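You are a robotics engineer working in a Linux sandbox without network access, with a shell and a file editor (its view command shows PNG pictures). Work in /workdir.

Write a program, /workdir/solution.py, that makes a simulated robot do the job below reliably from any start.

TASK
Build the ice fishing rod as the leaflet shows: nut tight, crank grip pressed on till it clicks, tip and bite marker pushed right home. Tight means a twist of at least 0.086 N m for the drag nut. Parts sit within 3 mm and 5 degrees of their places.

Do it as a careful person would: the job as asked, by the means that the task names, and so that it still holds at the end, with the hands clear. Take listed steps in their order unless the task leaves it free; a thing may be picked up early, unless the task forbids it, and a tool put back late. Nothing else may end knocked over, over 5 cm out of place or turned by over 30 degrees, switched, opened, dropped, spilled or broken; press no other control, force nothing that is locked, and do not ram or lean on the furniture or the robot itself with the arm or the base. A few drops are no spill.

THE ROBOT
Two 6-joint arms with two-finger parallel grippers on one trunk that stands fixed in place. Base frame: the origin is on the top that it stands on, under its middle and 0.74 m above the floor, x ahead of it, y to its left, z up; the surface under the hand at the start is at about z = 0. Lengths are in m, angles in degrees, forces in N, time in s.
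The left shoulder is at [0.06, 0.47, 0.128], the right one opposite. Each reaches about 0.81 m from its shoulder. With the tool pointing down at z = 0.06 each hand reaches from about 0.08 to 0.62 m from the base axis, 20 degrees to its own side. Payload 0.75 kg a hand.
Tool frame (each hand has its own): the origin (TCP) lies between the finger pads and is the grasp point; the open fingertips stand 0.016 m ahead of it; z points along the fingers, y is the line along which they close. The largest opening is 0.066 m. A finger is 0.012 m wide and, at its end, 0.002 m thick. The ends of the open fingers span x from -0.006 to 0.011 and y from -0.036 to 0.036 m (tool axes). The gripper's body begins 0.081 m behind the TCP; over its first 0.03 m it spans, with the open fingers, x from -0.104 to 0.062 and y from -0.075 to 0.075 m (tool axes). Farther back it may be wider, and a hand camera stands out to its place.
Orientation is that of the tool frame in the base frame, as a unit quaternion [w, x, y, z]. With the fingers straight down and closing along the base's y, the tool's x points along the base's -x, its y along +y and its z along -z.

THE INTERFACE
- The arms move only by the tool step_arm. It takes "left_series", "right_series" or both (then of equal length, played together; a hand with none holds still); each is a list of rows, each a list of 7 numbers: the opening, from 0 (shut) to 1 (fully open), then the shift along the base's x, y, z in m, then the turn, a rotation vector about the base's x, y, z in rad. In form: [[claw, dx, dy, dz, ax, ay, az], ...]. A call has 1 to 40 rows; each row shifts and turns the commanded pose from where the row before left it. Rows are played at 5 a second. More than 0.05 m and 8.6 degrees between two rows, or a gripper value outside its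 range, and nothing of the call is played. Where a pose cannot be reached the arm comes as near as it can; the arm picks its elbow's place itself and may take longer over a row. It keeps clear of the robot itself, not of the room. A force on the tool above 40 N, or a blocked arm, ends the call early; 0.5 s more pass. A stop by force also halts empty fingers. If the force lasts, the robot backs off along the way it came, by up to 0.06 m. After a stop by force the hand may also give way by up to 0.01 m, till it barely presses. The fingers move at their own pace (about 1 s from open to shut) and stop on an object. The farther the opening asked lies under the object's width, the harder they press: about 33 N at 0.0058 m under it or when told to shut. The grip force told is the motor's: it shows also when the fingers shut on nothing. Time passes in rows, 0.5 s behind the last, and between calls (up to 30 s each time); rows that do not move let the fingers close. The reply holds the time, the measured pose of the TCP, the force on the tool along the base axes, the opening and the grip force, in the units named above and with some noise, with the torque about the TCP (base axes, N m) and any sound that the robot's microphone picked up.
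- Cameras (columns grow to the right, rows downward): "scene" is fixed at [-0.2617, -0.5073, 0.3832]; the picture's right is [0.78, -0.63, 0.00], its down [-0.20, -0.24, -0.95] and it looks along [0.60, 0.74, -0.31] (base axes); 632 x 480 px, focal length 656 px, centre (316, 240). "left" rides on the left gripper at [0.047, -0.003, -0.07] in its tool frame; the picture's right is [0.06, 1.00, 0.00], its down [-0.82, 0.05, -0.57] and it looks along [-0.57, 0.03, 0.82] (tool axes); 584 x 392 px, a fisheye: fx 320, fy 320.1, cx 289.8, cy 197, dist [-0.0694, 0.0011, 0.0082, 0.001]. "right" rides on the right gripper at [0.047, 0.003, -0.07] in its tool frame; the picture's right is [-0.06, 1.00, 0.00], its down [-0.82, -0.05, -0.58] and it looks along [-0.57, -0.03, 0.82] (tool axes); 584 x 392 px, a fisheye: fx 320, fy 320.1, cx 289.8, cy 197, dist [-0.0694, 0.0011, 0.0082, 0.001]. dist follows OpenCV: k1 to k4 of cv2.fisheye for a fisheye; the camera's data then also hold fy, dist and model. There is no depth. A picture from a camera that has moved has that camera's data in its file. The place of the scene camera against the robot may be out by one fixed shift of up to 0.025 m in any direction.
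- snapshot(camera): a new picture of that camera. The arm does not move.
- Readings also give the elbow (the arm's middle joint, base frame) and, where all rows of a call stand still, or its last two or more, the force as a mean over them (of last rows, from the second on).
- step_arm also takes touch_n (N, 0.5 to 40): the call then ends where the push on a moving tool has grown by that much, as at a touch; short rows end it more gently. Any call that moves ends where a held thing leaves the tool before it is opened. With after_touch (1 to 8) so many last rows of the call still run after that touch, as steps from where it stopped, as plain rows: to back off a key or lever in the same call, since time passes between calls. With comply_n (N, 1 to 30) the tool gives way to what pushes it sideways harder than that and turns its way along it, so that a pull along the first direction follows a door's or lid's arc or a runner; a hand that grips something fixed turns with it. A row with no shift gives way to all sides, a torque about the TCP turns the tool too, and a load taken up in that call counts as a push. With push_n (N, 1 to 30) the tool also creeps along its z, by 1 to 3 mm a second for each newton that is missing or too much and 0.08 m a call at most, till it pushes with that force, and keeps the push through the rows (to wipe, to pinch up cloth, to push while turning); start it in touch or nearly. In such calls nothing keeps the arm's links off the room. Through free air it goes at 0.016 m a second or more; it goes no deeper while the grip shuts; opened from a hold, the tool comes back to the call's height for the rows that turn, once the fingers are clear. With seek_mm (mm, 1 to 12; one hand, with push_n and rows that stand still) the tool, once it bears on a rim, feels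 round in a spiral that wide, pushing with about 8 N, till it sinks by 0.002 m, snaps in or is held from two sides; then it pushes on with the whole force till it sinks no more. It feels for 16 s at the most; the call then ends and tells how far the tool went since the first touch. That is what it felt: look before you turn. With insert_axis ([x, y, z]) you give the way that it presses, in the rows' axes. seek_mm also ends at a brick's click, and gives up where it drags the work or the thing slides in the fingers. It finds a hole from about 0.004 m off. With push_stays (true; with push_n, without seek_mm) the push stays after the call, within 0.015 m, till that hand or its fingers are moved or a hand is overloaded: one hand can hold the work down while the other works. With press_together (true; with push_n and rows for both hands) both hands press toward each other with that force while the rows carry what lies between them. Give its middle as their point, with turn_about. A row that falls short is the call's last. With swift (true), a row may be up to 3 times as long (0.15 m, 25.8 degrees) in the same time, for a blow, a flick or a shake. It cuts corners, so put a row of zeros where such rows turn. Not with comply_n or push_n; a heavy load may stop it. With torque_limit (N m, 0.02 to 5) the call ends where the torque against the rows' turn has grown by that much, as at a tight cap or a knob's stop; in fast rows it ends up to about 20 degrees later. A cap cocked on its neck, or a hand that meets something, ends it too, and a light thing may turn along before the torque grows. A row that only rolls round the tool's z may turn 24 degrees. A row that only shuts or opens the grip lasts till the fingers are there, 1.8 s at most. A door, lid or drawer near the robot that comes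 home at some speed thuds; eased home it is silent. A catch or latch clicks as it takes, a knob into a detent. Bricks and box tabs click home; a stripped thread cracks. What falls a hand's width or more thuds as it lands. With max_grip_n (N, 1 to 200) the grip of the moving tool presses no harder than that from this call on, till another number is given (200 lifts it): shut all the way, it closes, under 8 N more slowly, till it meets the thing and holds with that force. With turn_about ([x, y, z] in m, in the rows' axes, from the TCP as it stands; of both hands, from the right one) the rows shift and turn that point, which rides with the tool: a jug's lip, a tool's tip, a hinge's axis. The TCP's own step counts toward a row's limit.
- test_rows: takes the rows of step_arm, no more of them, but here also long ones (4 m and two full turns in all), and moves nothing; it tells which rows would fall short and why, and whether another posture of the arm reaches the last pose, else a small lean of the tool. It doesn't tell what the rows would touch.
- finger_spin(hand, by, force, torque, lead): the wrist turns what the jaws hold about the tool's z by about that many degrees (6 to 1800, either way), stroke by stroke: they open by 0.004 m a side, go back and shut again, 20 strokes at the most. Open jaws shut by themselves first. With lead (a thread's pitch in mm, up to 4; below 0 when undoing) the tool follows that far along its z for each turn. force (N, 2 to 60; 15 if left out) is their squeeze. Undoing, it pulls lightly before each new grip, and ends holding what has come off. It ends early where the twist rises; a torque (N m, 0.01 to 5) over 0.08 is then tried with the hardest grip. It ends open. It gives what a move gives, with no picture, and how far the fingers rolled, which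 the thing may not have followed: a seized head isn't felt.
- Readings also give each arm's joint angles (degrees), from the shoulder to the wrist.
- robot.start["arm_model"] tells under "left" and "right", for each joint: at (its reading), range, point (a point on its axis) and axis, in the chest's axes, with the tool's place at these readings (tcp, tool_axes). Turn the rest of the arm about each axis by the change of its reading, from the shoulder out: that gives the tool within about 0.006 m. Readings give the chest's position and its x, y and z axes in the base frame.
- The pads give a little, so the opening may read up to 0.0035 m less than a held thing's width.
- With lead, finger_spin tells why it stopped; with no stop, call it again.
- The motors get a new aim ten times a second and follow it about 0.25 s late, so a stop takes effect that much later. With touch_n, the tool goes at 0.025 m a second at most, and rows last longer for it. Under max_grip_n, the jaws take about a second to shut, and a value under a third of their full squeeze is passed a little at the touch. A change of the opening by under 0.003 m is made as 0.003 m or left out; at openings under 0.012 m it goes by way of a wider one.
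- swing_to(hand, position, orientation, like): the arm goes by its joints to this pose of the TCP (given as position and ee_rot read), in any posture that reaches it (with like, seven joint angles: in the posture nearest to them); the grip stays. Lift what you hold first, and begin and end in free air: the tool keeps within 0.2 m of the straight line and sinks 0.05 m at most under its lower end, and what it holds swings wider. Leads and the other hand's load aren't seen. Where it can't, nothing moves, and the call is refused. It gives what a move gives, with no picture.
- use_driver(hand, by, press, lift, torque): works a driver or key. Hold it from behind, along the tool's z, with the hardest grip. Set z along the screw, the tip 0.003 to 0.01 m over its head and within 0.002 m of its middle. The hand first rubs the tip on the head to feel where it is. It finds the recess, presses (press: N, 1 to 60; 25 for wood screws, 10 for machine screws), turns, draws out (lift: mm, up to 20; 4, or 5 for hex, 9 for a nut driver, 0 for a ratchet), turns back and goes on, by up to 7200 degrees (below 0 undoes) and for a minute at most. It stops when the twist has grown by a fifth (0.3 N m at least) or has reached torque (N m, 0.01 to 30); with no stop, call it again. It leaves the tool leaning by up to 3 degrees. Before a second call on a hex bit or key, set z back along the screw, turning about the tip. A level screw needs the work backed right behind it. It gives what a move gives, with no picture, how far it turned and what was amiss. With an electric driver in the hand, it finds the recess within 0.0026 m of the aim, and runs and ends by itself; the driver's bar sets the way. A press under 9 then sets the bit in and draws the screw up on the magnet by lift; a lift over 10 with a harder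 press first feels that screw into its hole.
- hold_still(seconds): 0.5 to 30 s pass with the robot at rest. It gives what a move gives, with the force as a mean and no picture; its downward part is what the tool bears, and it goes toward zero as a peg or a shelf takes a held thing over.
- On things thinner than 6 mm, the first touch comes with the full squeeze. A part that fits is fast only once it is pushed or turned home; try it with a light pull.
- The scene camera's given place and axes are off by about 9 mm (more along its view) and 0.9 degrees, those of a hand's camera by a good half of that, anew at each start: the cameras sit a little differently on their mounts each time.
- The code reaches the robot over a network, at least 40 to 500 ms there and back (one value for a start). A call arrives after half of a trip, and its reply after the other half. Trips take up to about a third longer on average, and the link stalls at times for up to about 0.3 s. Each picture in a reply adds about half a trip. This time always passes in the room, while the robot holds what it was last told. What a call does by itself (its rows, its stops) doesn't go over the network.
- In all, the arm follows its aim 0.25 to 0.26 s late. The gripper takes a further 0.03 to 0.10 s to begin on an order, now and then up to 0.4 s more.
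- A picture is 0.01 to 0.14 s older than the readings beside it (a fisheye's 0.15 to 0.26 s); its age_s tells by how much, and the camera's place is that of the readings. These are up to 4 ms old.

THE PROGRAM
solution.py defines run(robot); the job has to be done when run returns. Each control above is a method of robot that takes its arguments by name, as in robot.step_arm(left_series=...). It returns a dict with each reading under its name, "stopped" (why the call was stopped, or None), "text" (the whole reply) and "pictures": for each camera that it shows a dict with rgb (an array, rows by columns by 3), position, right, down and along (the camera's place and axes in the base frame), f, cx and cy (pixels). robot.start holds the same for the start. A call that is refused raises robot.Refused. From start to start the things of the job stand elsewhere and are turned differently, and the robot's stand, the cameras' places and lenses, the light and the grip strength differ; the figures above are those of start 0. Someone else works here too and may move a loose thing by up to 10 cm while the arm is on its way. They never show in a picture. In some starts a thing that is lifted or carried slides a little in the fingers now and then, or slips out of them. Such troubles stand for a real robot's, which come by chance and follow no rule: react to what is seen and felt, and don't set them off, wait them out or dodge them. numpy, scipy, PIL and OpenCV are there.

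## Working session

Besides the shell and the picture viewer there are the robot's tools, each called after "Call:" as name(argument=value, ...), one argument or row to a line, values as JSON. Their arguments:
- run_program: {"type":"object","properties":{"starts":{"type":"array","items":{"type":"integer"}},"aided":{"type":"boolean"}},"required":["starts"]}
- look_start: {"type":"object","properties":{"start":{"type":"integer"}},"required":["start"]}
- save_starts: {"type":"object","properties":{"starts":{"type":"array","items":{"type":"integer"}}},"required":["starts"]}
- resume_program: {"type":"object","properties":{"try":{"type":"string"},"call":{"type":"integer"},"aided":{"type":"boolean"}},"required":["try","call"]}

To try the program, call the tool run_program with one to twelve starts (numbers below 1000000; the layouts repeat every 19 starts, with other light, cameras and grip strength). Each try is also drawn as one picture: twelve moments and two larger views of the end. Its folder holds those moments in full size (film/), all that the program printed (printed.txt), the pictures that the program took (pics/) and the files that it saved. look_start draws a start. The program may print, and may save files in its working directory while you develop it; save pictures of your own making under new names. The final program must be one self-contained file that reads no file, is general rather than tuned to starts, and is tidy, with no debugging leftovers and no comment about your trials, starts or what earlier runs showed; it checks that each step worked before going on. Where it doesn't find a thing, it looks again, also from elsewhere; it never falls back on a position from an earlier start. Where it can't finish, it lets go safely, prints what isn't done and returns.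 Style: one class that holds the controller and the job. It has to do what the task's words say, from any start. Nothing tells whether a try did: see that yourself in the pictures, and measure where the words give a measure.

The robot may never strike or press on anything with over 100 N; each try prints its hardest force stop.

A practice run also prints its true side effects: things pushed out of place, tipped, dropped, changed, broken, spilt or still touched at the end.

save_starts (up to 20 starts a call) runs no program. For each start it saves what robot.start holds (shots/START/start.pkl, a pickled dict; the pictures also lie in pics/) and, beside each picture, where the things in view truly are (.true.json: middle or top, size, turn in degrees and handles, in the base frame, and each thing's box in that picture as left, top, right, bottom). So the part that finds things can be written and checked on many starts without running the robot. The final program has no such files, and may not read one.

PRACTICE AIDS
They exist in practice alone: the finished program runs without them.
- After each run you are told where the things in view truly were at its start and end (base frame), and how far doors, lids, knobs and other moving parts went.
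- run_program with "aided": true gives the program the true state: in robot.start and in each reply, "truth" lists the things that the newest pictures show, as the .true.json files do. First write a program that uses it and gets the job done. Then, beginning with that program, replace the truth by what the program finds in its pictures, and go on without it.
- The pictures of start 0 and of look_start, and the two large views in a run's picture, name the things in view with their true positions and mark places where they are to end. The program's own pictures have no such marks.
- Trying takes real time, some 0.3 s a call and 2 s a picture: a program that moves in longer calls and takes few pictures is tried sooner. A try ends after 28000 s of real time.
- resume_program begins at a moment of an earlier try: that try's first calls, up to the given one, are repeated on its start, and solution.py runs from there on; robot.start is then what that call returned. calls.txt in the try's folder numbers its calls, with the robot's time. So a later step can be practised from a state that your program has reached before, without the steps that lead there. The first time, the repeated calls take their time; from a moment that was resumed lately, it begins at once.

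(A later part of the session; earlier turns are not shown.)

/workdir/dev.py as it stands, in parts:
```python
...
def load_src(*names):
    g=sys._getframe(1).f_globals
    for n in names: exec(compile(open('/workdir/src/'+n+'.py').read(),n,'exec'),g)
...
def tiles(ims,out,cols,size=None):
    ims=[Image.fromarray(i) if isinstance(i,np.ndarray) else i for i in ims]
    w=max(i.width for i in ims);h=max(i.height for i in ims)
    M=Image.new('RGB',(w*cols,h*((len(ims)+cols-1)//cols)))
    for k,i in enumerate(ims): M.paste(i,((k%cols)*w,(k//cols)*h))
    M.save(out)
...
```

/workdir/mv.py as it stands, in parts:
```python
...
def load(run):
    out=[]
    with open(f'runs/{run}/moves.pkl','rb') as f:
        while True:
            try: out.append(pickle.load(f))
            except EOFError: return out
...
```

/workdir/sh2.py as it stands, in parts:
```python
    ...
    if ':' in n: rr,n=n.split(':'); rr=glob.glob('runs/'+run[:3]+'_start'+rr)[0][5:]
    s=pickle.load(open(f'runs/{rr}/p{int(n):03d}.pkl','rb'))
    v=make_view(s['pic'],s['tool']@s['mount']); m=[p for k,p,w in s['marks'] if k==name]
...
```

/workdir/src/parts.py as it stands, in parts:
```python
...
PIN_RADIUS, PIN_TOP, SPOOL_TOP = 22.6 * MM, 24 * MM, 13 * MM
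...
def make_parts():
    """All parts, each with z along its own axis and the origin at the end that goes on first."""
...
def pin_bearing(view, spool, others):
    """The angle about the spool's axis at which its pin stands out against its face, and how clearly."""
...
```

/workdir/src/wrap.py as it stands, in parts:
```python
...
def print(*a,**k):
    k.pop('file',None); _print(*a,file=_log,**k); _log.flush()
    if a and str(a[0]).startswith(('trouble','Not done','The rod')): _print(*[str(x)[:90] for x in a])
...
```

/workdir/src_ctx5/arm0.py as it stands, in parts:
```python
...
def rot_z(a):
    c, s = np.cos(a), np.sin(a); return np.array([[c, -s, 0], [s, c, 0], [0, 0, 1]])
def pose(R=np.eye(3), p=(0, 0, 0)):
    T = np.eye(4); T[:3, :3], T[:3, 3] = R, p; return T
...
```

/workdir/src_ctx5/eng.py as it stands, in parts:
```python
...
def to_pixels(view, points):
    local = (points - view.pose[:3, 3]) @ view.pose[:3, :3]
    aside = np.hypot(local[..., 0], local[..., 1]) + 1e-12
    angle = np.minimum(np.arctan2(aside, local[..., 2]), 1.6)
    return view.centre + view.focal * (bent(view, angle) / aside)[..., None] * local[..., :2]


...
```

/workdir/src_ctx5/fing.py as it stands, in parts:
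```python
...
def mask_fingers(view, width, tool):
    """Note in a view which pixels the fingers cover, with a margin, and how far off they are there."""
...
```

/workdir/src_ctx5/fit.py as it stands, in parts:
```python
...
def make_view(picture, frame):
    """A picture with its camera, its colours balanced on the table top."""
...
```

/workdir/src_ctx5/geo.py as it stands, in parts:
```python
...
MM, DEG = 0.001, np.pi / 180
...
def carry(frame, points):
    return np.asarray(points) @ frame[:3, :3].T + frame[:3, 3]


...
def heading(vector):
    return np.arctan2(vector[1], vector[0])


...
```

Call:
run_program(
  starts=[0,1,2,3,4,5],
  aided=true,
)

```text
start 0: the program ran to its end; ended at 927 s after 652 calls; force stops 0; side effects: none; picture: runs/029_start0/film.png
truly, at the start (base frame, m): rod handle middle [0.166, 0.079, 0.02], turned -108.0 degrees; cork washer middle [0.365, 0.205, 0.02], turned -79.0 degrees; red line spool middle [0.203, -0.164, 0.012], turned 157.0 degrees; brass washer middle [0.375, 0.151, 0.019], turned -79.0 degrees; yellow rod tip middle [0.371, -0.058, 0.02], turned -123.0 degrees; bite marker middle [0.339, -0.025, 0.02], turned -123.0 degrees; drag nut middle [0.229, 0.296, 0.007], turned -95.0 degrees; crank grip middle [0.335, 0.43, 0.006], turned 140.0 degrees; tip rest middle [0.36, -0.033, 0.011], turned -123.0 degrees; parts board middle [0.362, 0.219, 0.012], turned -79.0 degrees; leaflet middle [0.567, 0.046, 0.133], turned -88.0 degrees
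truly, at the end (base frame, m): rod handle middle [0.223, 0.035, 0.02], turned -90.0 degrees; red line spool middle [0.224, 0.002, 0.023], turned -116.0 degrees; brass washer middle [0.224, 0.002, 0.026], turned 156.0 degrees; yellow rod tip middle [0.371, -0.058, 0.02], turned -123.0 degrees; bite marker middle [0.339, -0.025, 0.02], turned -123.0 degrees; drag nut middle [0.223, 0.002, 0.034], turned 82.0 degrees; crank grip middle [0.214, -0.019, 0.038], turned -174.0 degrees; parts board middle [0.362, 0.219, 0.012], turned -79.0 degrees; ice fishing lure middle [0.58, -0.45, 0.006], turned -88.0 degrees; woolly hat middle [0.571, 0.598, 0.093], turned -75.0 degrees; ice fishing lure middle [0.62, -0.37, 0.006], turned -101.0 degrees
trouble: the right arm was stopped: out of reach
trouble: not found: tip
trouble: not found: tip
trouble: the left arm was stopped: out of reach
trouble: the left arm was stopped: out of reach
trouble: the left arm was stopped: out of reach
trouble: the left arm was stopped: out of reach
trouble: the left arm was stopped: out of reach
trouble: the left arm was stopped: out of reach
trouble: the left arm was stopped: out of reach
trouble: the left arm was stopped: out of reach
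trouble: the left arm was stopped: out of reach
Not done: tip, bite marker

start 1: the program ran to its end; ended at 1437 s after 744 calls; force stops 4, the hardest at 50 N; side effects: none; picture: runs/029_start1/film.png
truly, at the start (base frame, m): rod handle middle [0.242, 0.128, 0.02], turned -72.0 degrees; cork washer middle [0.39, 0.199, 0.02], turned -85.0 degrees; red line spool middle [0.203, -0.101, 0.012], turned -161.0 degrees; brass washer middle [0.395, 0.144, 0.019], turned -85.0 degrees; yellow rod tip middle [0.364, -0.133, 0.02], turned -90.0 degrees; bite marker middle [0.32, -0.122, 0.02], turned -90.0 degrees; drag nut middle [0.285, 0.288, 0.007], turned 32.0 degrees; crank grip middle [0.165, 0.341, 0.006], turned 77.0 degrees; tip rest middle [0.342, -0.118, 0.011], turned -90.0 degrees; leaflet middle [0.549, 0.165, 0.133], turned -88.0 degrees; woolly hat middle [0.571, 0.548, 0.093], turned -75.0 degrees; parts board middle [0.389, 0.214, 0.012], turned -85.0 degrees
truly, at the end (base frame, m): rod handle middle [0.26, 0.038, 0.02], turned -101.0 degrees; red line spool middle [0.254, 0.005, 0.023], turned -127.0 degrees; brass washer middle [0.253, 0.006, 0.026], turned -2.0 degrees; yellow rod tip middle [0.364, -0.133, 0.02], turned -90.0 degrees; bite marker middle [0.32, -0.122, 0.02], turned -90.0 degrees; drag nut middle [0.254, 0.005, 0.034], turned 60.0 degrees; crank grip middle [0.241, -0.012, 0.039], turned -172.0 degrees; parts board middle [0.389, 0.213, 0.012], turned -84.0 degrees; leaflet middle [0.549, 0.165, 0.133], turned -88.0 degrees; tip rest middle [0.342, -0.118, 0.011], turned -90.0 degrees; ice fishing lure middle [0.58, -0.5, 0.006], turned -88.0 degrees; ice fishing lure middle [0.62, -0.42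, 0.006], turned -101.0 degrees
trouble: the fingers did not close on the crank grip
trouble: the fingers did not close on the crank grip
trouble: the fingers did not close on the crank grip
trouble: the left arm was stopped: stopped in row 1 (left hand): the force on the tool passed its l
EXC ValueError('matmul: Input operand 0 does not have enough dimensions (has 0, gufunc core with signature (n?,k),(k,m?)->(n?,m?) requires 1)')

start 2: the program ran to its end; ended at 905 s after 681 calls; force stops 0; side effects: none; picture: runs/029_start2/film.png
truly, at the start (base frame, m): rod handle middle [0.177, 0.248, 0.02], turned -58.0 degrees; cork washer middle [0.359, 0.381, 0.02], turned -91.0 degrees; red line spool middle [0.127, 0.008, 0.012], turned 159.0 degrees; brass washer middle [0.358, 0.326, 0.019], turned -91.0 degrees; yellow rod tip middle [0.338, -0.002, 0.02], turned -70.0 degrees; bite marker middle [0.293, -0.007, 0.02], turned -70.0 degrees; drag nut middle [0.388, 0.452, 0.015], turned 111.0 degrees; crank grip middle [0.311, 0.487, 0.006], turned 168.0 degrees; ice fishing lure middle [0.58, -0.4, 0.006], turned -88.0 degrees; parts board middle [0.359, 0.396, 0.012], turned -91.0 degrees; ice fishing lure middle [0.62, -0.32, 0.006], turned -101.0 degrees; cloudberry jar middle [0.63, -0.72, 0.053], turned -127.0 degrees; woolly hat middle [0.57, 0.648, 0.093], turned -75.0 degrees; leaflet middle [0.558, 0.168, 0.133], turned -99.0 degrees
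truly, at the end (base frame, m): rod handle middle [0.193, 0.032, 0.02], turned -91.0 degrees; red line spool middle [0.193, -0.001, 0.023], turned 103.0 degrees; brass washer middle [0.193, -0.001, 0.026], turned 3.0 degrees; yellow rod tip middle [0.191, -0.154, 0.013], turned -90.0 degrees; bite marker middle [0.19, -0.265, 0.011], turned -90.0 degrees; drag nut middle [0.193, -0.001, 0.034], turned 170.0 degrees; crank grip middle [0.188, 0.021, 0.038], turned -84.0 degrees; parts board middle [0.359, 0.396, 0.012], turned -91.0 degrees; ice fishing lure middle [0.58, -0.4, 0.006], turned -88.0 degrees; leaflet middle [0.558, 0.168, 0.133], turned -99.0 degrees
The rod is built.

start 3: the program ran to its end; ended at 1331 s after 706 calls; force stops 0; side effects: none; picture: runs/029_start3/film.png
truly, at the start (base frame, m): rod handle middle [0.177, 0.062, 0.02], turned -116.0 degrees; cork washer middle [0.32, 0.135, 0.02], turned -90.0 degrees; red line spool middle [0.125, -0.239, 0.012], turned -177.0 degrees; brass washer middle [0.32, 0.08, 0.019], turned -90.0 degrees; yellow rod tip middle [0.281, -0.23, 0.02], turned -126.0 degrees; bite marker middle [0.252, -0.195, 0.02], turned -126.0 degrees; drag nut middle [0.394, 0.202, 0.007], turned -44.0 degrees; crank grip middle [0.282, 0.222, 0.01], turned -165.0 degrees; parts board middle [0.32, 0.15, 0.012], turned -90.0 degrees; tip rest middle [0.272, -0.204, 0.011], turned -126.0 degrees; leaflet middle [0.518, -0.079, 0.133], turned -87.0 degrees; woolly hat middle [0.521, 0.448, 0.093], turned -75.0 degrees
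truly, at the end (base frame, m): rod handle middle [0.22, 0.044, 0.02], turned -111.0 degrees; red line spool middle [0.208, 0.013, 0.023], turned -49.0 degrees; brass washer middle [0.209, 0.013, 0.026], turned -127.0 degrees; yellow rod tip middle [0.281, -0.23, 0.02], turned -126.0 degrees; bite marker middle [0.252, -0.195, 0.02], turned -126.0 degrees; drag nut middle [0.208, 0.013, 0.034], turned -123.0 degrees; crank grip middle [0.223, -0.004, 0.039], turned 117.0 degrees; tip rest middle [0.272, -0.204, 0.011], turned -126.0 degrees; woolly hat middle [0.521, 0.448, 0.093], turned -75.0 degrees; parts board middle [0.32, 0.15, 0.012], turned -90.0 degrees; ice fishing lure middle [0.57, -0.52, 0.006], turned -101.0 degrees
trouble: the crank grip is not seen on its pin
trouble: the left arm was stopped: out of reach
trouble: the crank grip has not clicked
trouble: the crank grip has not clicked
trouble: the crank grip has not clicked
trouble: the crank grip has not clicked
Not done: crank grip, tip, bite marker

start 4: the program ran to its end; ended at 879 s after 483 calls; force stops 0; side effects: none; picture: runs/029_start4/film.png
truly, at the start (base frame, m): rod handle middle [0.259, 0.259, 0.02], turned -114.0 degrees; cork washer middle [0.417, 0.225, 0.02], turned -91.0 degrees; red line spool middle [0.21, -0.09, 0.012], turned -46.0 degrees; brass washer middle [0.416, 0.17, 0.019], turned -91.0 degrees; yellow rod tip middle [0.399, -0.035, 0.02], turned -107.0 degrees; bite marker middle [0.36, -0.012, 0.02], turned -107.0 degrees; drag nut middle [0.519, 0.247, 0.007], turned 121.0 degrees; crank grip middle [0.397, 0.408, 0.006], turned -156.0 degrees; tip rest middle [0.383, -0.014, 0.011], turned -107.0 degrees; parts board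 middle [0.418, 0.24, 0.012], turned -91.0 degrees; leaflet middle [0.602, -0.039, 0.133], turned -99.0 degrees
truly, at the end (base frame, m): rod handle middle [0.147, 0.052, 0.02], turned -91.0 degrees; red line spool middle [0.147, 0.018, 0.023], turned 21.0 degrees; brass washer middle [0.147, 0.019, 0.026], turned -48.0 degrees; yellow rod tip middle [0.399, -0.035, 0.02], turned -107.0 degrees; bite marker middle [0.36, -0.012, 0.02], turned -107.0 degrees; drag nut middle [0.146, 0.019, 0.034], turned -145.0 degrees; crank grip middle [0.397, 0.408, 0.006], turned -156.0 degrees; parts board middle [0.418, 0.24, 0.012], turned -91.0 degrees
trouble: the right arm was stopped: out of reach
trouble: the left arm was stopped: out of reach
trouble: the left arm was stopped: out of reach
trouble: the left arm was stopped: out of reach
trouble: the right arm was stopped: out of reach
trouble: the left arm was stopped: out of reach
trouble: the left arm was stopped: out of reach
trouble: the left arm was stopped: out of reach
trouble: the left arm was stopped: out of reach
trouble: the left arm was stopped: out of reach
trouble: the left arm was stopped: out of reach
trouble: the left arm was stopped: out of reach
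Not done: crank grip, tip, bite marker

start 5: the program ran to its end; ended at 844 s after 615 calls; force stops 0; side effects: none; picture: runs/029_start5/film.png
truly, at the start (base frame, m): rod handle middle [0.173, 0.19, 0.02], turned -79.0 degrees; cork washer middle [0.356, 0.292, 0.02], turned -96.0 degrees; red line spool middle [0.184, -0.053, 0.012], turned 90.0 degrees; brass washer middle [0.35, 0.238, 0.019], turned -96.0 degrees; yellow rod tip middle [0.368, -0.066, 0.02], turned -100.0 degrees; bite marker middle [0.327, -0.047, 0.02], turned -100.0 degrees; drag nut middle [0.36, 0.337, 0.015], turned -96.0 degrees; crank grip middle [0.511, 0.334, 0.006], turned -168.0 degrees; woolly hat middle [0.57, 0.548, 0.093], turned -75.0 degrees; ice fishing lure middle [0.58, -0.5, 0.006], turned -88.0 degrees; parts board middle [0.357, 0.307, 0.012], turned -96.0 degrees; ice fishing lure middle [0.62, -0.42, 0.006], turned -101.0 degrees; cloudberry jar middle [0.63, -0.82, 0.053], turned -127.0 degrees
truly, at the end (base frame, m): rod handle middle [0.242, 0.018, 0.02], turned -91.0 degrees; red line spool middle [0.241, -0.014, 0.023], turned 92.0 degrees; brass washer middle [0.241, -0.015, 0.026], turned 134.0 degrees; yellow rod tip middle [0.239, -0.168, 0.013], turned -91.0 degrees; bite marker middle [0.238, -0.279, 0.011], turned -91.0 degrees; drag nut middle [0.241, -0.015, 0.034], turned -14.0 degrees; crank grip middle [0.24, 0.008, 0.038], turned 104.0 degrees; parts board middle [0.356, 0.308, 0.012], turned -96.0 degrees; woolly hat middle [0.57, 0.548, 0.093], turned -75.0 degrees; ice fishing lure middle [0.58, -0.5, 0.006], turned -88.0 degrees; ice fishing lure middle [0.62, -0.42, 0.006], turned -101.0 degrees
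The rod is built.
```

```bash
cd /workdir && cat > lg.sh <<'E'
#!/bin/bash
# lg.sh RUN [from-checkpoint] [n lines]
f=runs/$1/log.txt
if [ -n "$2" ]; then sed -n "/== checkpoint $2 /,\$p" $f; else cat $f; fi | sed -e "s/ None \[.stops so far[^]]*\]//" | grep -v '!!$' | sed -e 's/; the commanded pose is now the measured one//g' -e 's/ zero L.*//' -e 's/  */ /g' | cut -c1-${4:-170} | head -${3:-60}
E
chmod +x lg.sh; ./lg.sh 029_start0 crank 22 260; echo; ./lg.sh 029_start4 nut 16 260
```

```text
== checkpoint crank call 430 t 602.5
 [433] p62 track handle ok 0.75/0.56 s0 err [ 0.1 -4.2 -0. ] yaw -0.0
 [436] p63 track handle ok 0.91/0.65 s0 err [ 0.2 -4.2 -0. ] yaw -0.1
 [441] p64 track handle ok 0.78/0.67 s0 err [ 0.1 -4.1 -0. ] yaw -0.1
 before grip handle [44.1 -0.3 27.1]
 [448] jaws right 0 -> 23.1 force 32.8
 [451] p65 track handle ok 0.90/0.54 s1 err [ 1.2 -4. 29.9] yaw -0.0 in hand [44.2 -0. 26.5] axis [ 0.1 0.2 -57.3]
 [452] step_arm !! None ['right hand out of reach, approached as far as the arm can: row 7 (row 7: the arm is stretched; short by 0.009 m and 0.0 degrees)']
trouble: the right arm was stopped: out of reach
== checkpoint r452 call 452 t 627.3
 [455] jaws left 30 -> 29.7 force 0.2
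 [469] p69 track marker ok 0.78/1.00 s0 err [ 3.2 -6.5 -0. ] yaw -0.2
 [472] p70 track tip ok 0.92/0.69 s0 err [ 1.9 -6.9 -0. ] yaw -0.2
 [472] p70 search tip ok 0.92/0.69 s0 err [ 1.9 -6.9 -0. ] yaw -0.2
 [472] p70 track marker ok 0.80/0.88 s0 err [ 3.2 -6.4 -0. ] yaw -0.5
 [485] p74 track marker ok 0.84/1.00 s0 err [ 3.2 -6.3 -0. ] yaw -0.8
 [488] p75 track marker ok 0.81/0.90 s0 err [ 3.2 -6.2 -0. ] yaw -0.9
 [495] p77 track marker ok 0.92/1.00 s1 err [ 3. -5.9 -0. ] yaw -0.8
 [511] p82 track marker ok 0.92/1.00 s1 err [ 3. -5.9 -0. ] yaw -0.7
trouble: not found: tip
== checkpoint r511 call 511 t 703.0
 [514] jaws left 40 -> 39.6 force 0.1

== checkpoint nut call 391 t 671.3
 [393] step_arm !! None ["right hand out of reach, approached as far as the arm can: row 40 (row 40: the arm would meet the robot's body; short by 0.014 m and 0.0 degrees)"]
trouble: the right arm was stopped: out of reach
== checkpoint r393 call 393 t 687.3
 [395] jaws right 66 -> 66.0 force 0.1
 [397] jaws left 52 -> 52.1 force 0.2
 [402] step_arm !! None ['left hand out of reach, approached as far as the arm can: row 9 (row 9: joint 6 at its end (1 is at the shoulder); short by 0.003 m and 2.0 degrees)']
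trouble: the left arm was stopped: out of reach
== checkpoint r402 call 402 t 719.6
 [404] jaws right 66 -> 66.0 force 0.1
 [406] jaws left 62 -> 62.2 force 0.1
 [409] step_arm !! None ['left hand out of reach, approached as far as the arm can: row 2 (row 2: joint 6 at its end (1 is at the shoulder); short by 0.01 m and 2.0 degrees)']
trouble: the left arm was stopped: out of reach
== checkpoint r409 call 409 t 729.1
 [411] jaws right 66 -> 66.0 force 0.0
 [413] jaws left 66 -> 66.0 force 0.0
```

```bash
cd /workdir && ./lg.sh 029_start1 nut 200 200 | grep -v "^ seam\|jaws left 3\|jaws right" | head -90; tail -22 runs/029_start1/log.txt | cut -c1-150
```

```text
== checkpoint nut call 488 t 831.4
 [492] p61 track handle ok 0.76/0.91 s1 err [-2.1 -0.1 0. ] yaw 0.1
 [492] p61 track spool ok 0.97/1.00 s1 err [-1.5 0.1 0. ] on handle [-0.4 0.1 11. ] axis [ 0.7 0.2 57.3] TRUE z [0.011, 0.035] tilt 0
 [496] p62 track crank ok 0.78/1.00 s0 err [-3.6 3.9 0.1]
 [499] p63 track crank ok 0.82/1.00 s4 err [-3.8 4. -1.8]
 [502] p64 track crank ok 0.80/1.00 s1 err [-3.9 4.1 -2.2]
 [505] p65 track crank ok 0.65/1.00 s2 err [-4.1 3.8 -1.5]
 before grip crank [ 2.2 0.3 13.4]
 [515] step_arm !! stopped in row 1 (left hand): the force on the tool passed its limit at 44 N (the readings are from after the stop) ['stops so far: 1, the hardest at 44 N', 'stopped in row 1 (left 
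 [515] jaws left 0 -> 16.3 force 0.1
trouble: the fingers did not close on the crank grip
== checkpoint r515 call 515 t 891.4
 [519] jaws left 27 -> 24.2 force 0.1
 [525] p66 track handle ok 0.85/0.63 s0 err [-3.3 0.2 0. ] yaw 0.3
 [528] p67 track spool ok 0.98/0.91 s0 err [-2.6 0.2 0. ] on handle [-0.4 0.1 11. ] axis [ 0.8 0.4 57.3] TRUE z [0.011, 0.035] tilt 0
 [532] p68 track spool ok 0.93/1.00 s0 err [-2.8 0.3 0. ] on handle [-0.4 0. 11. ] axis [ 0.6 0.6 57.3] TRUE z [0.011, 0.035] tilt 0
 [536] p69 track handle ok 0.81/0.88 s1 err [-3. 0.1 0. ] yaw 0.3
 [536] p69 track spool ok 0.97/1.00 s0 err [-2.4 0.4 -0. ] on handle [-0.3 0. 11. ] axis [ 0.6 0.6 57.3] TRUE z [0.011, 0.035] tilt 0
 [540] p70 track crank ok 0.85/1.00 s5 err [-5.6 2.6 -1.7]
 [543] p71 track crank ok 0.77/1.00 s2 err [-5.3 2.6 -1.8]
 [546] p72 track crank ok 0.64/1.00 s1 err [-5.2 2.5 -1.5]
 before grip crank [ 3.7 -0.1 12.9]
 [548] step_arm !! stopped in row 1 (left hand): the force on the tool passed its limit at 48 N (the readings are from after the stop) ['stops so far: 2, the hardest at 48 N', 'stopped in row 1 (left 
 [548] jaws left 0 -> 16.9 force 0.1
trouble: the fingers did not close on the crank grip
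== checkpoint r548 call 548 t 975.3
 [552] jaws left 27 -> 25.7 force 0.0
 [558] p73 track handle ok 0.90/0.63 s0 err [-3.3 0.4 0. ] yaw 0.2
 [561] p74 track spool ok 0.98/0.90 s0 err [-2.5 0.3 -0.1] on handle [-0.3 0. 10.9] axis [ 0.6 0.6 57.3] TRUE z [0.011, 0.035] tilt 0
 [565] p75 track spool ok 0.93/1.00 s1 err [-2.7 0.4 -0. ] on handle [-0.3 -0. 11. ] axis [ 0.1 1. 57.3] TRUE z [0.011, 0.035] tilt 0
 [569] p76 track handle ok 0.76/0.80 s0 err [-3.1 0.2 0. ] yaw 0.3
 [569] p76 track spool ok 0.96/1.00 s0 err [-2.5 0.5 -0.1] on handle [-0.2 0. 10.9] axis [ 0.1 0.9 57.3] TRUE z [0.011, 0.035] tilt 0
 [573] p77 track crank ok 0.85/1.00 s2 err [-5. 2.3 -1.6]
 [576] p78 track crank ok 0.77/1.00 s1 err [-4.8 2.3 -1.6]
 [579] p79 track crank ok 0.67/1.00 s0 err [-4.8 2.3 -1.7]
 before grip crank [ 2.4 0.8 13.3]
 [589] step_arm !! stopped in row 1 (left hand): the force on the tool passed its limit at 50 N (the readings are from after the stop) ['stops so far: 3, the hardest at 50 N', 'stopped in row 1 (left 
 [589] jaws left 0 -> 19.6 force 0.0
trouble: the fingers did not close on the crank grip
== checkpoint r589 call 589 t 1068.3
 [599] p80 track handle ok 0.85/0.66 s0 err [-3.2 0.4 0. ] yaw 0.1
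 [602] p81 track spool ok 0.97/0.91 s0 err [-2.5 0.3 -0.1] on handle [-0.2 -0. 10.9] axis [ 0.2 0.9 57.3] TRUE z [0.011, 0.035] tilt 0
 [606] p82 track spool ok 0.93/1.00 s1 err [-2.6 0.5 -0.1] on handle [-0.2 -0. 10.9] axis [-0.2 1.2 57.3] TRUE z [0.011, 0.035] tilt 0
 [610] p83 track handle ok 0.72/0.78 s0 err [-3. 0.3 0. ] yaw 0.2
 [610] p83 track spool ok 0.97/1.00 s0 err [-2.4 0.5 -0.1] on handle [-0.2 -0. 10.9] axis [-0.1 1.2 57.3] TRUE z [0.011, 0.035] tilt 0
 [614] p84 track crank ok 0.85/1.00 s1 err [-3.7 0.3 -1.7]
 [617] p85 track crank ok 0.83/1.00 s0 err [-3.7 0.3 -1.7]
 [621] p86 track crank ok 0.58/1.00 s1 err [-3.6 0.3 -1.6]
 [630] step_arm !! stopped in row 1 (left hand): the force on the tool passed its limit at 40 N (the readings are from after the stop) ['stops so far: 4, the hardest at 50 N', 'stopped in row 1 (left 
trouble: the left arm was stopped: stopped in row 1 (left hand): the force on the tool passed its limit at 40 N (the readings are from after the stop)
== checkpoint r630 call 630 t 1162.2
 [640] p87 track handle ok 0.80/0.68 s0 err [-3.4 0.3 0. ] yaw 0.2
 [643] p88 track spool ok 0.92/0.91 s1 err [-2.4 0.4 -0.1] on handle [-0.1 -0.1 10.9] axis [-0.4 1.5 57.3] TRUE z [0.011, 0.035] tilt 0
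 [647] p89 track spool ok 0.91/1.00 s1 err [-2.6 0.6 -0. ] on handle [-0.1 -0.1 11. ] axis [-0.6 1.5 57.3] TRUE z [0.011, 0.035] tilt 0
 [651] p90 track handle ok 0.78/0.84 s0 err [-3.1 0.2 0. ] yaw 0.3
 [651] p90 track spool ok 0.98/1.00 s0 err [-2.5 0.5 -0.1] on handle [-0.1 -0.1 10.9] axis [-0.6 1.5 57.3] TRUE z [0.011, 0.035] tilt 0
 [655] p91 track crank ok 0.87/1.00 s1 err [-3.5 0.2 -1.7]
 [658] p92 track crank ok 0.79/1.00 s0 err [-3.6 0.2 -1.6]
 [663] p93 track crank ok 0.63/1.00 s1 err [-3.6 0.1 -1.5]
 before grip crank [ 2.2 0.2 13.1]
 [673] jaws left 0 -> 11.9 force 23.6
 [676] p94 track crank ok 0.64/0.63 s0 err [-2.3 0.3 -1.5] in hand [ 2.7 0.1 13.1] axis [ 55.2 -0.4 -15.2]
 [681] jaws left 20 -> 19.8 force 0.0
 [684] p95 track crank ok 0.80/1.00 s3 err [-2.9 0.2 -1.3]
 [689] p96 track crank ok 0.80/1.00 s11 err [-4.1 2.3 -6.5]
 hole 0.003213644 0.0122419
 [692] p97 track crank ok 0.68/1.00 s4 err [-4. 1.6 -3.8]
 hole 0.020154 0.054091334
 [696] p98 track crank ok 0.65/1.00 s5 err [-3.3 0.4 -2.2]
 before grip crank [ 5.2 0.3 13.2]
 [704] p99 track crank ok 0.74/0.77 s1 err [-3.8 0.9 -1.7] in hand [ 5.9 -0.1 12.4] axis [ 39.4 0.8 -41.6]
 [707] p100 track crank ok 0.75/0.86 s4 err [-1. 0.2 -0.9] in hand [ 6.4 -0.1 11.8] axis [ 39.2 0.9 -41.8]
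 [707] p100 track handle ok 0.84/0.57 s1 err [-2.2 0.6 0.1] yaw 0.2
 [707] p100 track spool ok 0.96/0.65 s0 err [-1.4 0.8 -0. ] on handle [-0.1 -0.1 11. ] axis [-0.5 1.5 57.3] TRUE z [0.011, 0.035] tilt 0
 [718] p101 track crank ok 0.82/0.85 s2 err [-1.9 -0. -0.5] in hand [ 6.7 -0. 11.4] axis [ 39.1 0.9 -41.9]
 [718] p101 track handle ok 0.85/0.64 s0 err [-2.1 0.5 0.1] yaw 0.2
 [718] p101 track spool ok 0.95/0.65 s0 err [-1.4 0.7 -0. ] on handle [-0.1 -0.1 11. ] axis [-0.4 1.6 57.3] TRUE z [0.011, 0.035] tilt 0
 feed crank grip left 8.6 at [-1.3 0.4 8.7] [-1.5, 0.1, 8.6]
 feed crank grip left -0.1 at [-0.6 -0.2 -0. ] [-2.3, 2.5, 6.8]
 [732] step_arm !! None ['the right tool went since the first touch: [0.0001, 0.0002, -0.0012]', 'stops so far: 4, the hardest at 50 N']
 press 20 1.2827293758103098 False
 [733] step_arm !! None ['the right tool went since the first touch: [0.0001, 0.0004, -0.0003]', 'stops so far: 4, the hardest at 50 N']
 press 28 0.39931759263883704 False
 [737] p102 track handle FAIL 0.20/0.71 s0 err [3.1 7.7 0.1] yaw 10.2
Traceback (most recent call last):
 File "solution.py", line 1804, in guarded
 try: f(s)
 ~^^^
 File "solution.py", line 1807, in <lambda>
 def run(robot): guarded(Dev(Spy(robot)),lambda s:s.build())
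    ~~~~~~~~~~~~~~~~~^^^^^^^^^^^
  File "solution.py", line 1696, in take_step
    step(part)
    ~~~~^^^^^^
  File "solution.py", line 1566, in fit_crank
    self.find(arm, self.handle)
    ~~~~~~~~~^^^^^^^^^^^^^^^^^^
  File "solution.py", line 1062, in find
    self.survey([part])
    ~~~~~~~~~~~^^^^^^^^
  File "solution.py", line 1044, in survey
    self.look(arm)
    ~~~~~~~~~^^^^^
  File "solution.py", line 1772, in look
    frames={k:s.where(p) for k,p in s.parts.items() if p.frame is not None},holds=arm.holds and s.key(arm.holds)); return v
              ~~~~~~~^^^
  File "solution.py", line 871, in where
    return thing.frame if thing.carrier is None else self.where(thing.carrier) @ thing.frame
                                                     ~~~~~~~~~~~~~~~~~~~~~~~~~~^~~~~~~~~~~~~
ValueError: matmul: Input operand 0 does not have enough dimensions (has 0, gufunc core with signature (n?,k),(k,m?)->(n?,m?) requires 1)

calls 744 pictures 104 t 1436.5 cpu 34
```

```bash
cd /workdir && ./lg.sh 029_start3 nut 75 200
```

```text
== checkpoint nut call 338 t 534.8
 [343] p47 track handle ok 0.74/0.82 s0 err [ 6.3 2.3 -0. ] yaw 0.6
 [343] p47 track spool ok 0.98/1.00 s1 err [ 5.8 2.5 -0.2] on handle [ 0.2 0.2 10.8] axis [ 0.8 0.1 57.3] TRUE z [0.011, 0.036] tilt 0
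 seam 14.25 0.084
 [348] p48 track crank ok 0.88/1.00 s13 err [0.4 5.1 0.6]
 seam 11.5 0.069
 [351] p49 track crank ok 0.73/1.00 s1 err [0.5 5.1 0.3]
 seam 11.5 0.069
 [354] p50 track crank ok 0.70/1.00 s0 err [0. 5.1 0.7]
 seam 12.0 0.09
 [358] p51 track crank ok 0.67/1.00 s0 err [-0.2 5.2 1.5]
 before grip crank [ 3.3 0.6 11.9]
 [364] jaws left 0 -> 11.5 force 29.9
 [367] p52 track crank ok 0.64/0.68 s4 err [1.3 6. 2.6] in hand [ 5.1 0.1 10.1] axis [ 51.2 0.4 -25.7]
 [370] jaws left 20 -> 19.6 force 0.0
 seam 13.25 0.052
 [373] p53 track crank ok 0.74/1.00 s2 err [8.4 2.4 2.4]
 seam 11.5 0.094
 [377] p54 track crank ok 0.84/1.00 s2 err [7.1 1.9 0.8]
 hole 0.02832073 0.0491741
 [380] p55 track crank ok 0.77/1.00 s0 err [6.7 1.8 0.6]
 hole -0.008134723 0.03129065
 [391] p56 track crank ok 0.73/1.00 s0 err [6.5 1.6 0.6]
 before grip crank [ 4.7 0.4 12.9]
 [398] jaws right 0 -> 11.5 force 29.8
 [401] p57 track crank ok 0.81/0.71 s1 err [ 7.1 2.4 -0.1] in hand [ 4.8 -0.1 13.6] axis [ 39.4 0.2 -41.6]
 [404] p58 track crank ok 0.84/0.75 s1 err [3.8 2.6 0.1] in hand [ 5. -0.1 13.4] axis [ 39.2 0.2 -41.8]
 [404] p58 track handle ok 0.78/0.47 s1 err [5.3 2.1 0. ] yaw 0.8
 [404] p58 track spool ok 0.96/0.63 s0 err [ 4.6 2.5 -0.3] on handle [ 0.1 0.2 10.7] axis [ 0.9 0. 57.3] TRUE z [0.011, 0.036] tilt 0
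 [412] p59 track crank ok 0.81/0.75 s1 err [ 5. 2.2 -0.5] in hand [ 5.1 -0. 13.2] axis [ 39.2 0.1 -41.8]
 [412] p59 track handle ok 0.76/0.42 s1 err [5.4 2.7 0. ] yaw 0.7
 [412] p59 track spool ok 0.91/0.69 s1 err [ 4.9 1.9 -0.3] on handle [ 0.1 0.3 10.7] axis [ 0.9 -0.1 57.3] TRUE z [0.011, 0.036] tilt 0
 feed crank grip left 10.0 at [-1.2 1.3 10.1] [2.3, 2.5, 6.9]
 feed crank grip left 9.9 at [-0.7 3. 10. ] [6.4, 2.0, 12.7]
 feed crank grip left 9.9 at [-1.3 0.4 10. ] [-4.5, -8.8, 10.0]
 feed crank grip left 1.6 at [-1.2 -1.3 1.7] [-7.5, -12.9, 13.3]
 [434] step_arm !! None ['the right tool went since the first touch: [0.0001, -0.0006, -0.0054]']
 press 20 5.280637580122788 False
 [435] step_arm !! None ['the right tool went since the first touch: [0.0005, -0.0001, -0.0029]']
 press 28 2.9254881332974323 False
 [436] jaws right 18 -> 17.0 force 0.1
 [439] p60 track handle ok 0.67/0.32 s1 err [ 3.1 3.3 -0. ] yaw -0.8
 [439] p60 track crank FAIL 0.32/1.00 s0 err [-29.5 14.1 30.9] on handle [22.6 0. 14. ] axis [-0. 0. 57.3]
trouble: the crank grip is not seen on its pin
== checkpoint r439 call 439 t 733.3
 [441] jaws right 27 -> 27.4 force 0.0
 [443] jaws left 30 -> 29.7 force 0.1
 [449] p61 track handle ok 0.87/0.64 s2 err [5. 2.3 0. ] yaw 1.5
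 [452] p62 track handle ok 0.91/0.56 s1 err [5.3 2.8 0. ] yaw 1.5
 [455] p63 track handle ok 0.85/0.52 s1 err [5. 3. 0.] yaw 1.5
 [459] p64 track handle ok 0.78/0.49 s1 err [4.9 3.1 0. ] yaw 1.5
 before grip handle [-37.7 -0.7 27.6]
 [462] jaws left 0 -> 23.0 force 30.5
 [465] p65 track handle ok 0.76/0.40 s0 err [ 5.5 3.6 25.8] yaw 1.1 in hand [-38.1 -0.1 26.7] axis [ 0.4 0.2 -57.3]
 [468] jaws left 31 -> 31.1 force 0.2
 [471] p66 track handle ok 0.89/0.52 s0 err [4.8 1.7 0. ] yaw 1.2
 [472] step_arm !! None ["left hand out of reach, approached as far as the arm can: row 31 (row 31: the arm would meet the robot's body; short by 0.014 m and 0.0 degrees)"]
trouble: the left arm was stopped: out of reach
== checkpoint r472 call 472 t 798.3
 [474] jaws right 37 -> 37.3 force 0.0
 [476] jaws left 66 -> 66.0 force 0.1
 [483] p67 track handle ok 0.82/0.99 s0 err [4.4 1.1 0. ] yaw 1.2
 [489] p68 track handle ok 0.90/0.68 s0 err [4.6 1.4 0. ] yaw 1.2
 [492] p69 track handle ok 0.90/0.52 s1 err [4.4 1.6 0.1] yaw 1.2
 [495] p70 track handle ok 0.83/0.48 s0 err [4.4 1.6 0.1] yaw 1.2
 before grip handle [-37.6 -0.5 27.8]
 [500] jaws left 0 -> 23.0 force 30.3
 [503] p71 track handle ok 0.78/0.40 s0 err [ 4.7 1.8 27. ] yaw 1.4 in hand [-38.4 -0.1 28.1] axis [ 0.1 0. -57.3]
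 [506] jaws left 31 -> 31.1 force 0.1
 [509] p72 track handle ok 0.87/0.53 s0 err [4.2 3.5 0. ] yaw 1.2
 [512] p73 track spool ok 0.96/0.81 s0 err [ 4.3 3.3 -0.2] on handle [ 0.1 0.3 10.8] axis [ 1. -0.1 57.3] TRUE z [0.011, 0.036] tilt 0
 [516] p74 track spool ok 0.94/1.00 s0 err [ 4. 3.5 -0.2] on handle [ 0.1 0.3 10.8] axis [ 0.9 -0.2 57.3] TRUE z [0.011, 0.036] tilt 0
 [520] p75 track handle ok 0.87/0.81 s1 err [4. 3.3 0.1] yaw 1.0
 [520] p75 track spool ok 0.94/1.00 s2 err [ 4.2 3.5 -0.3] on handle [-0.1 0.3 10.6] axis [ 0.9 -0.2 57.3] TRUE z [0.011, 0.036] tilt 0
 [530] p78 track handle ok 0.92/0.58 s1 err [4. 3.2 0.1] yaw 1.0
```

```bash
cd /workdir && python sh2.py 029_start3 crank 48 50 53 54 55 56 57 59 1:97 1:98 1:101 1:102 -h 60 -s 380 -c 4
```

```text
(no output)
```

View /tmp/a.png

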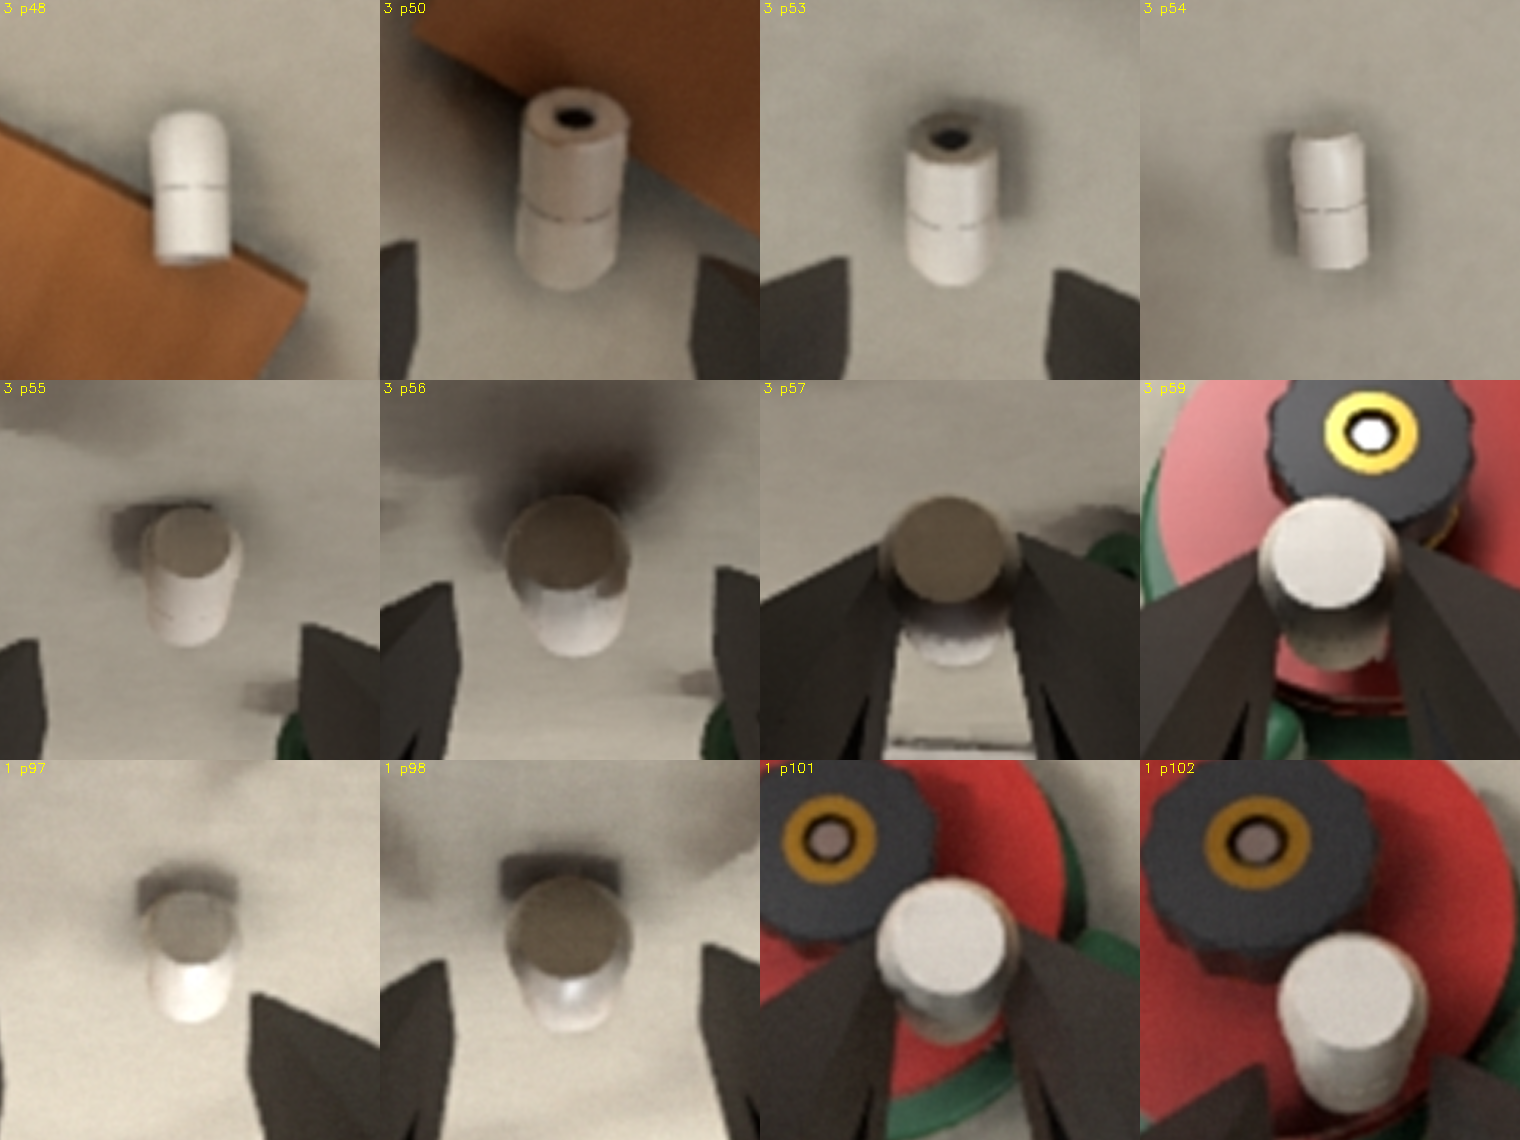

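```bash
cd /workdir && cat > pin.py <<'E'
from dev import *
load_src('geo','eng','pal','fit','fing','kin','parts')
P=make_parts(); ims=[]
for a in sys.argv[1:]:
    r,n=a.split(':'); s=pickle.load(open(glob.glob(f'runs/{r[:3]}_start{r[4:]}')[0]+f'/p{int(n):03d}.pkl','rb'))
    v=make_view(s['pic'],s['tool']@s['mount']); mask_fingers(v,s['width'],s['tool']); f=s['frames']['spool']
    others=[(pc,s['frames'][k]) for k in ('handle','nut','brass') for pc in P[k].solids]
    ang,clear=pin_bearing(v,f,others); t=s['truth']['red line spool']
    print(a,round(ang/DEG,1),round(clear,2),'world',round((ang+heading(f[:3,0]))/DEG,1),'true',t['yaw'])
    c=to_pixels(v,carry(f,(0,0,0.013))); half=110; size=380; k=size/(2*half); M=np.array([[k,0,size/2-k*c[0]],[0,k,size/2-k*c[1]]]); im=cv2.warpAffine(np.ascontiguousarray(s['pic']['rgb']),M,(size,size),flags=cv2.INTER_CUBIC)
    for g,col in ((f@pose(rot_z(ang)),(0,255,255)),(f,(0,255,0))):
      for z in (0.013,0.024):
        q=to_pixels(v,carry(g,(PIN_RADIUS,0,z)))@M[:,:2].T+M[:,2]; cv2.circle(im,tuple(int(x) for x in q),2,col,-1)
    cv2.putText(im,a,(3,12),0,0.45,(255,255,0)); ims.append(im)
tiles(ims,'/tmp/a.png',4)
E
python pin.py 029_3:47 029_3:58 029_3:59 029_3:60 029_1:90 029_1:100 029_3:75 029_1:61
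```

```text
029_3:47 112.0 0.32 world 283.5 true -80.0
029_3:58 313.4 0.29 world 234.8 true -80.0
029_3:59 350.0 0.06 world 271.6 true -68.0
029_3:60 14.5 0.03 world -63.8 true -37.0
029_1:90 1.5 0.55 world -115.9 true -116.0
029_1:100 41.2 0.0 world -76.1 true -116.0
029_3:75 40.9 0.24 world -47.7 true -51.0
029_1:61 96.0 0.33 world 245.2 true -116.0
```

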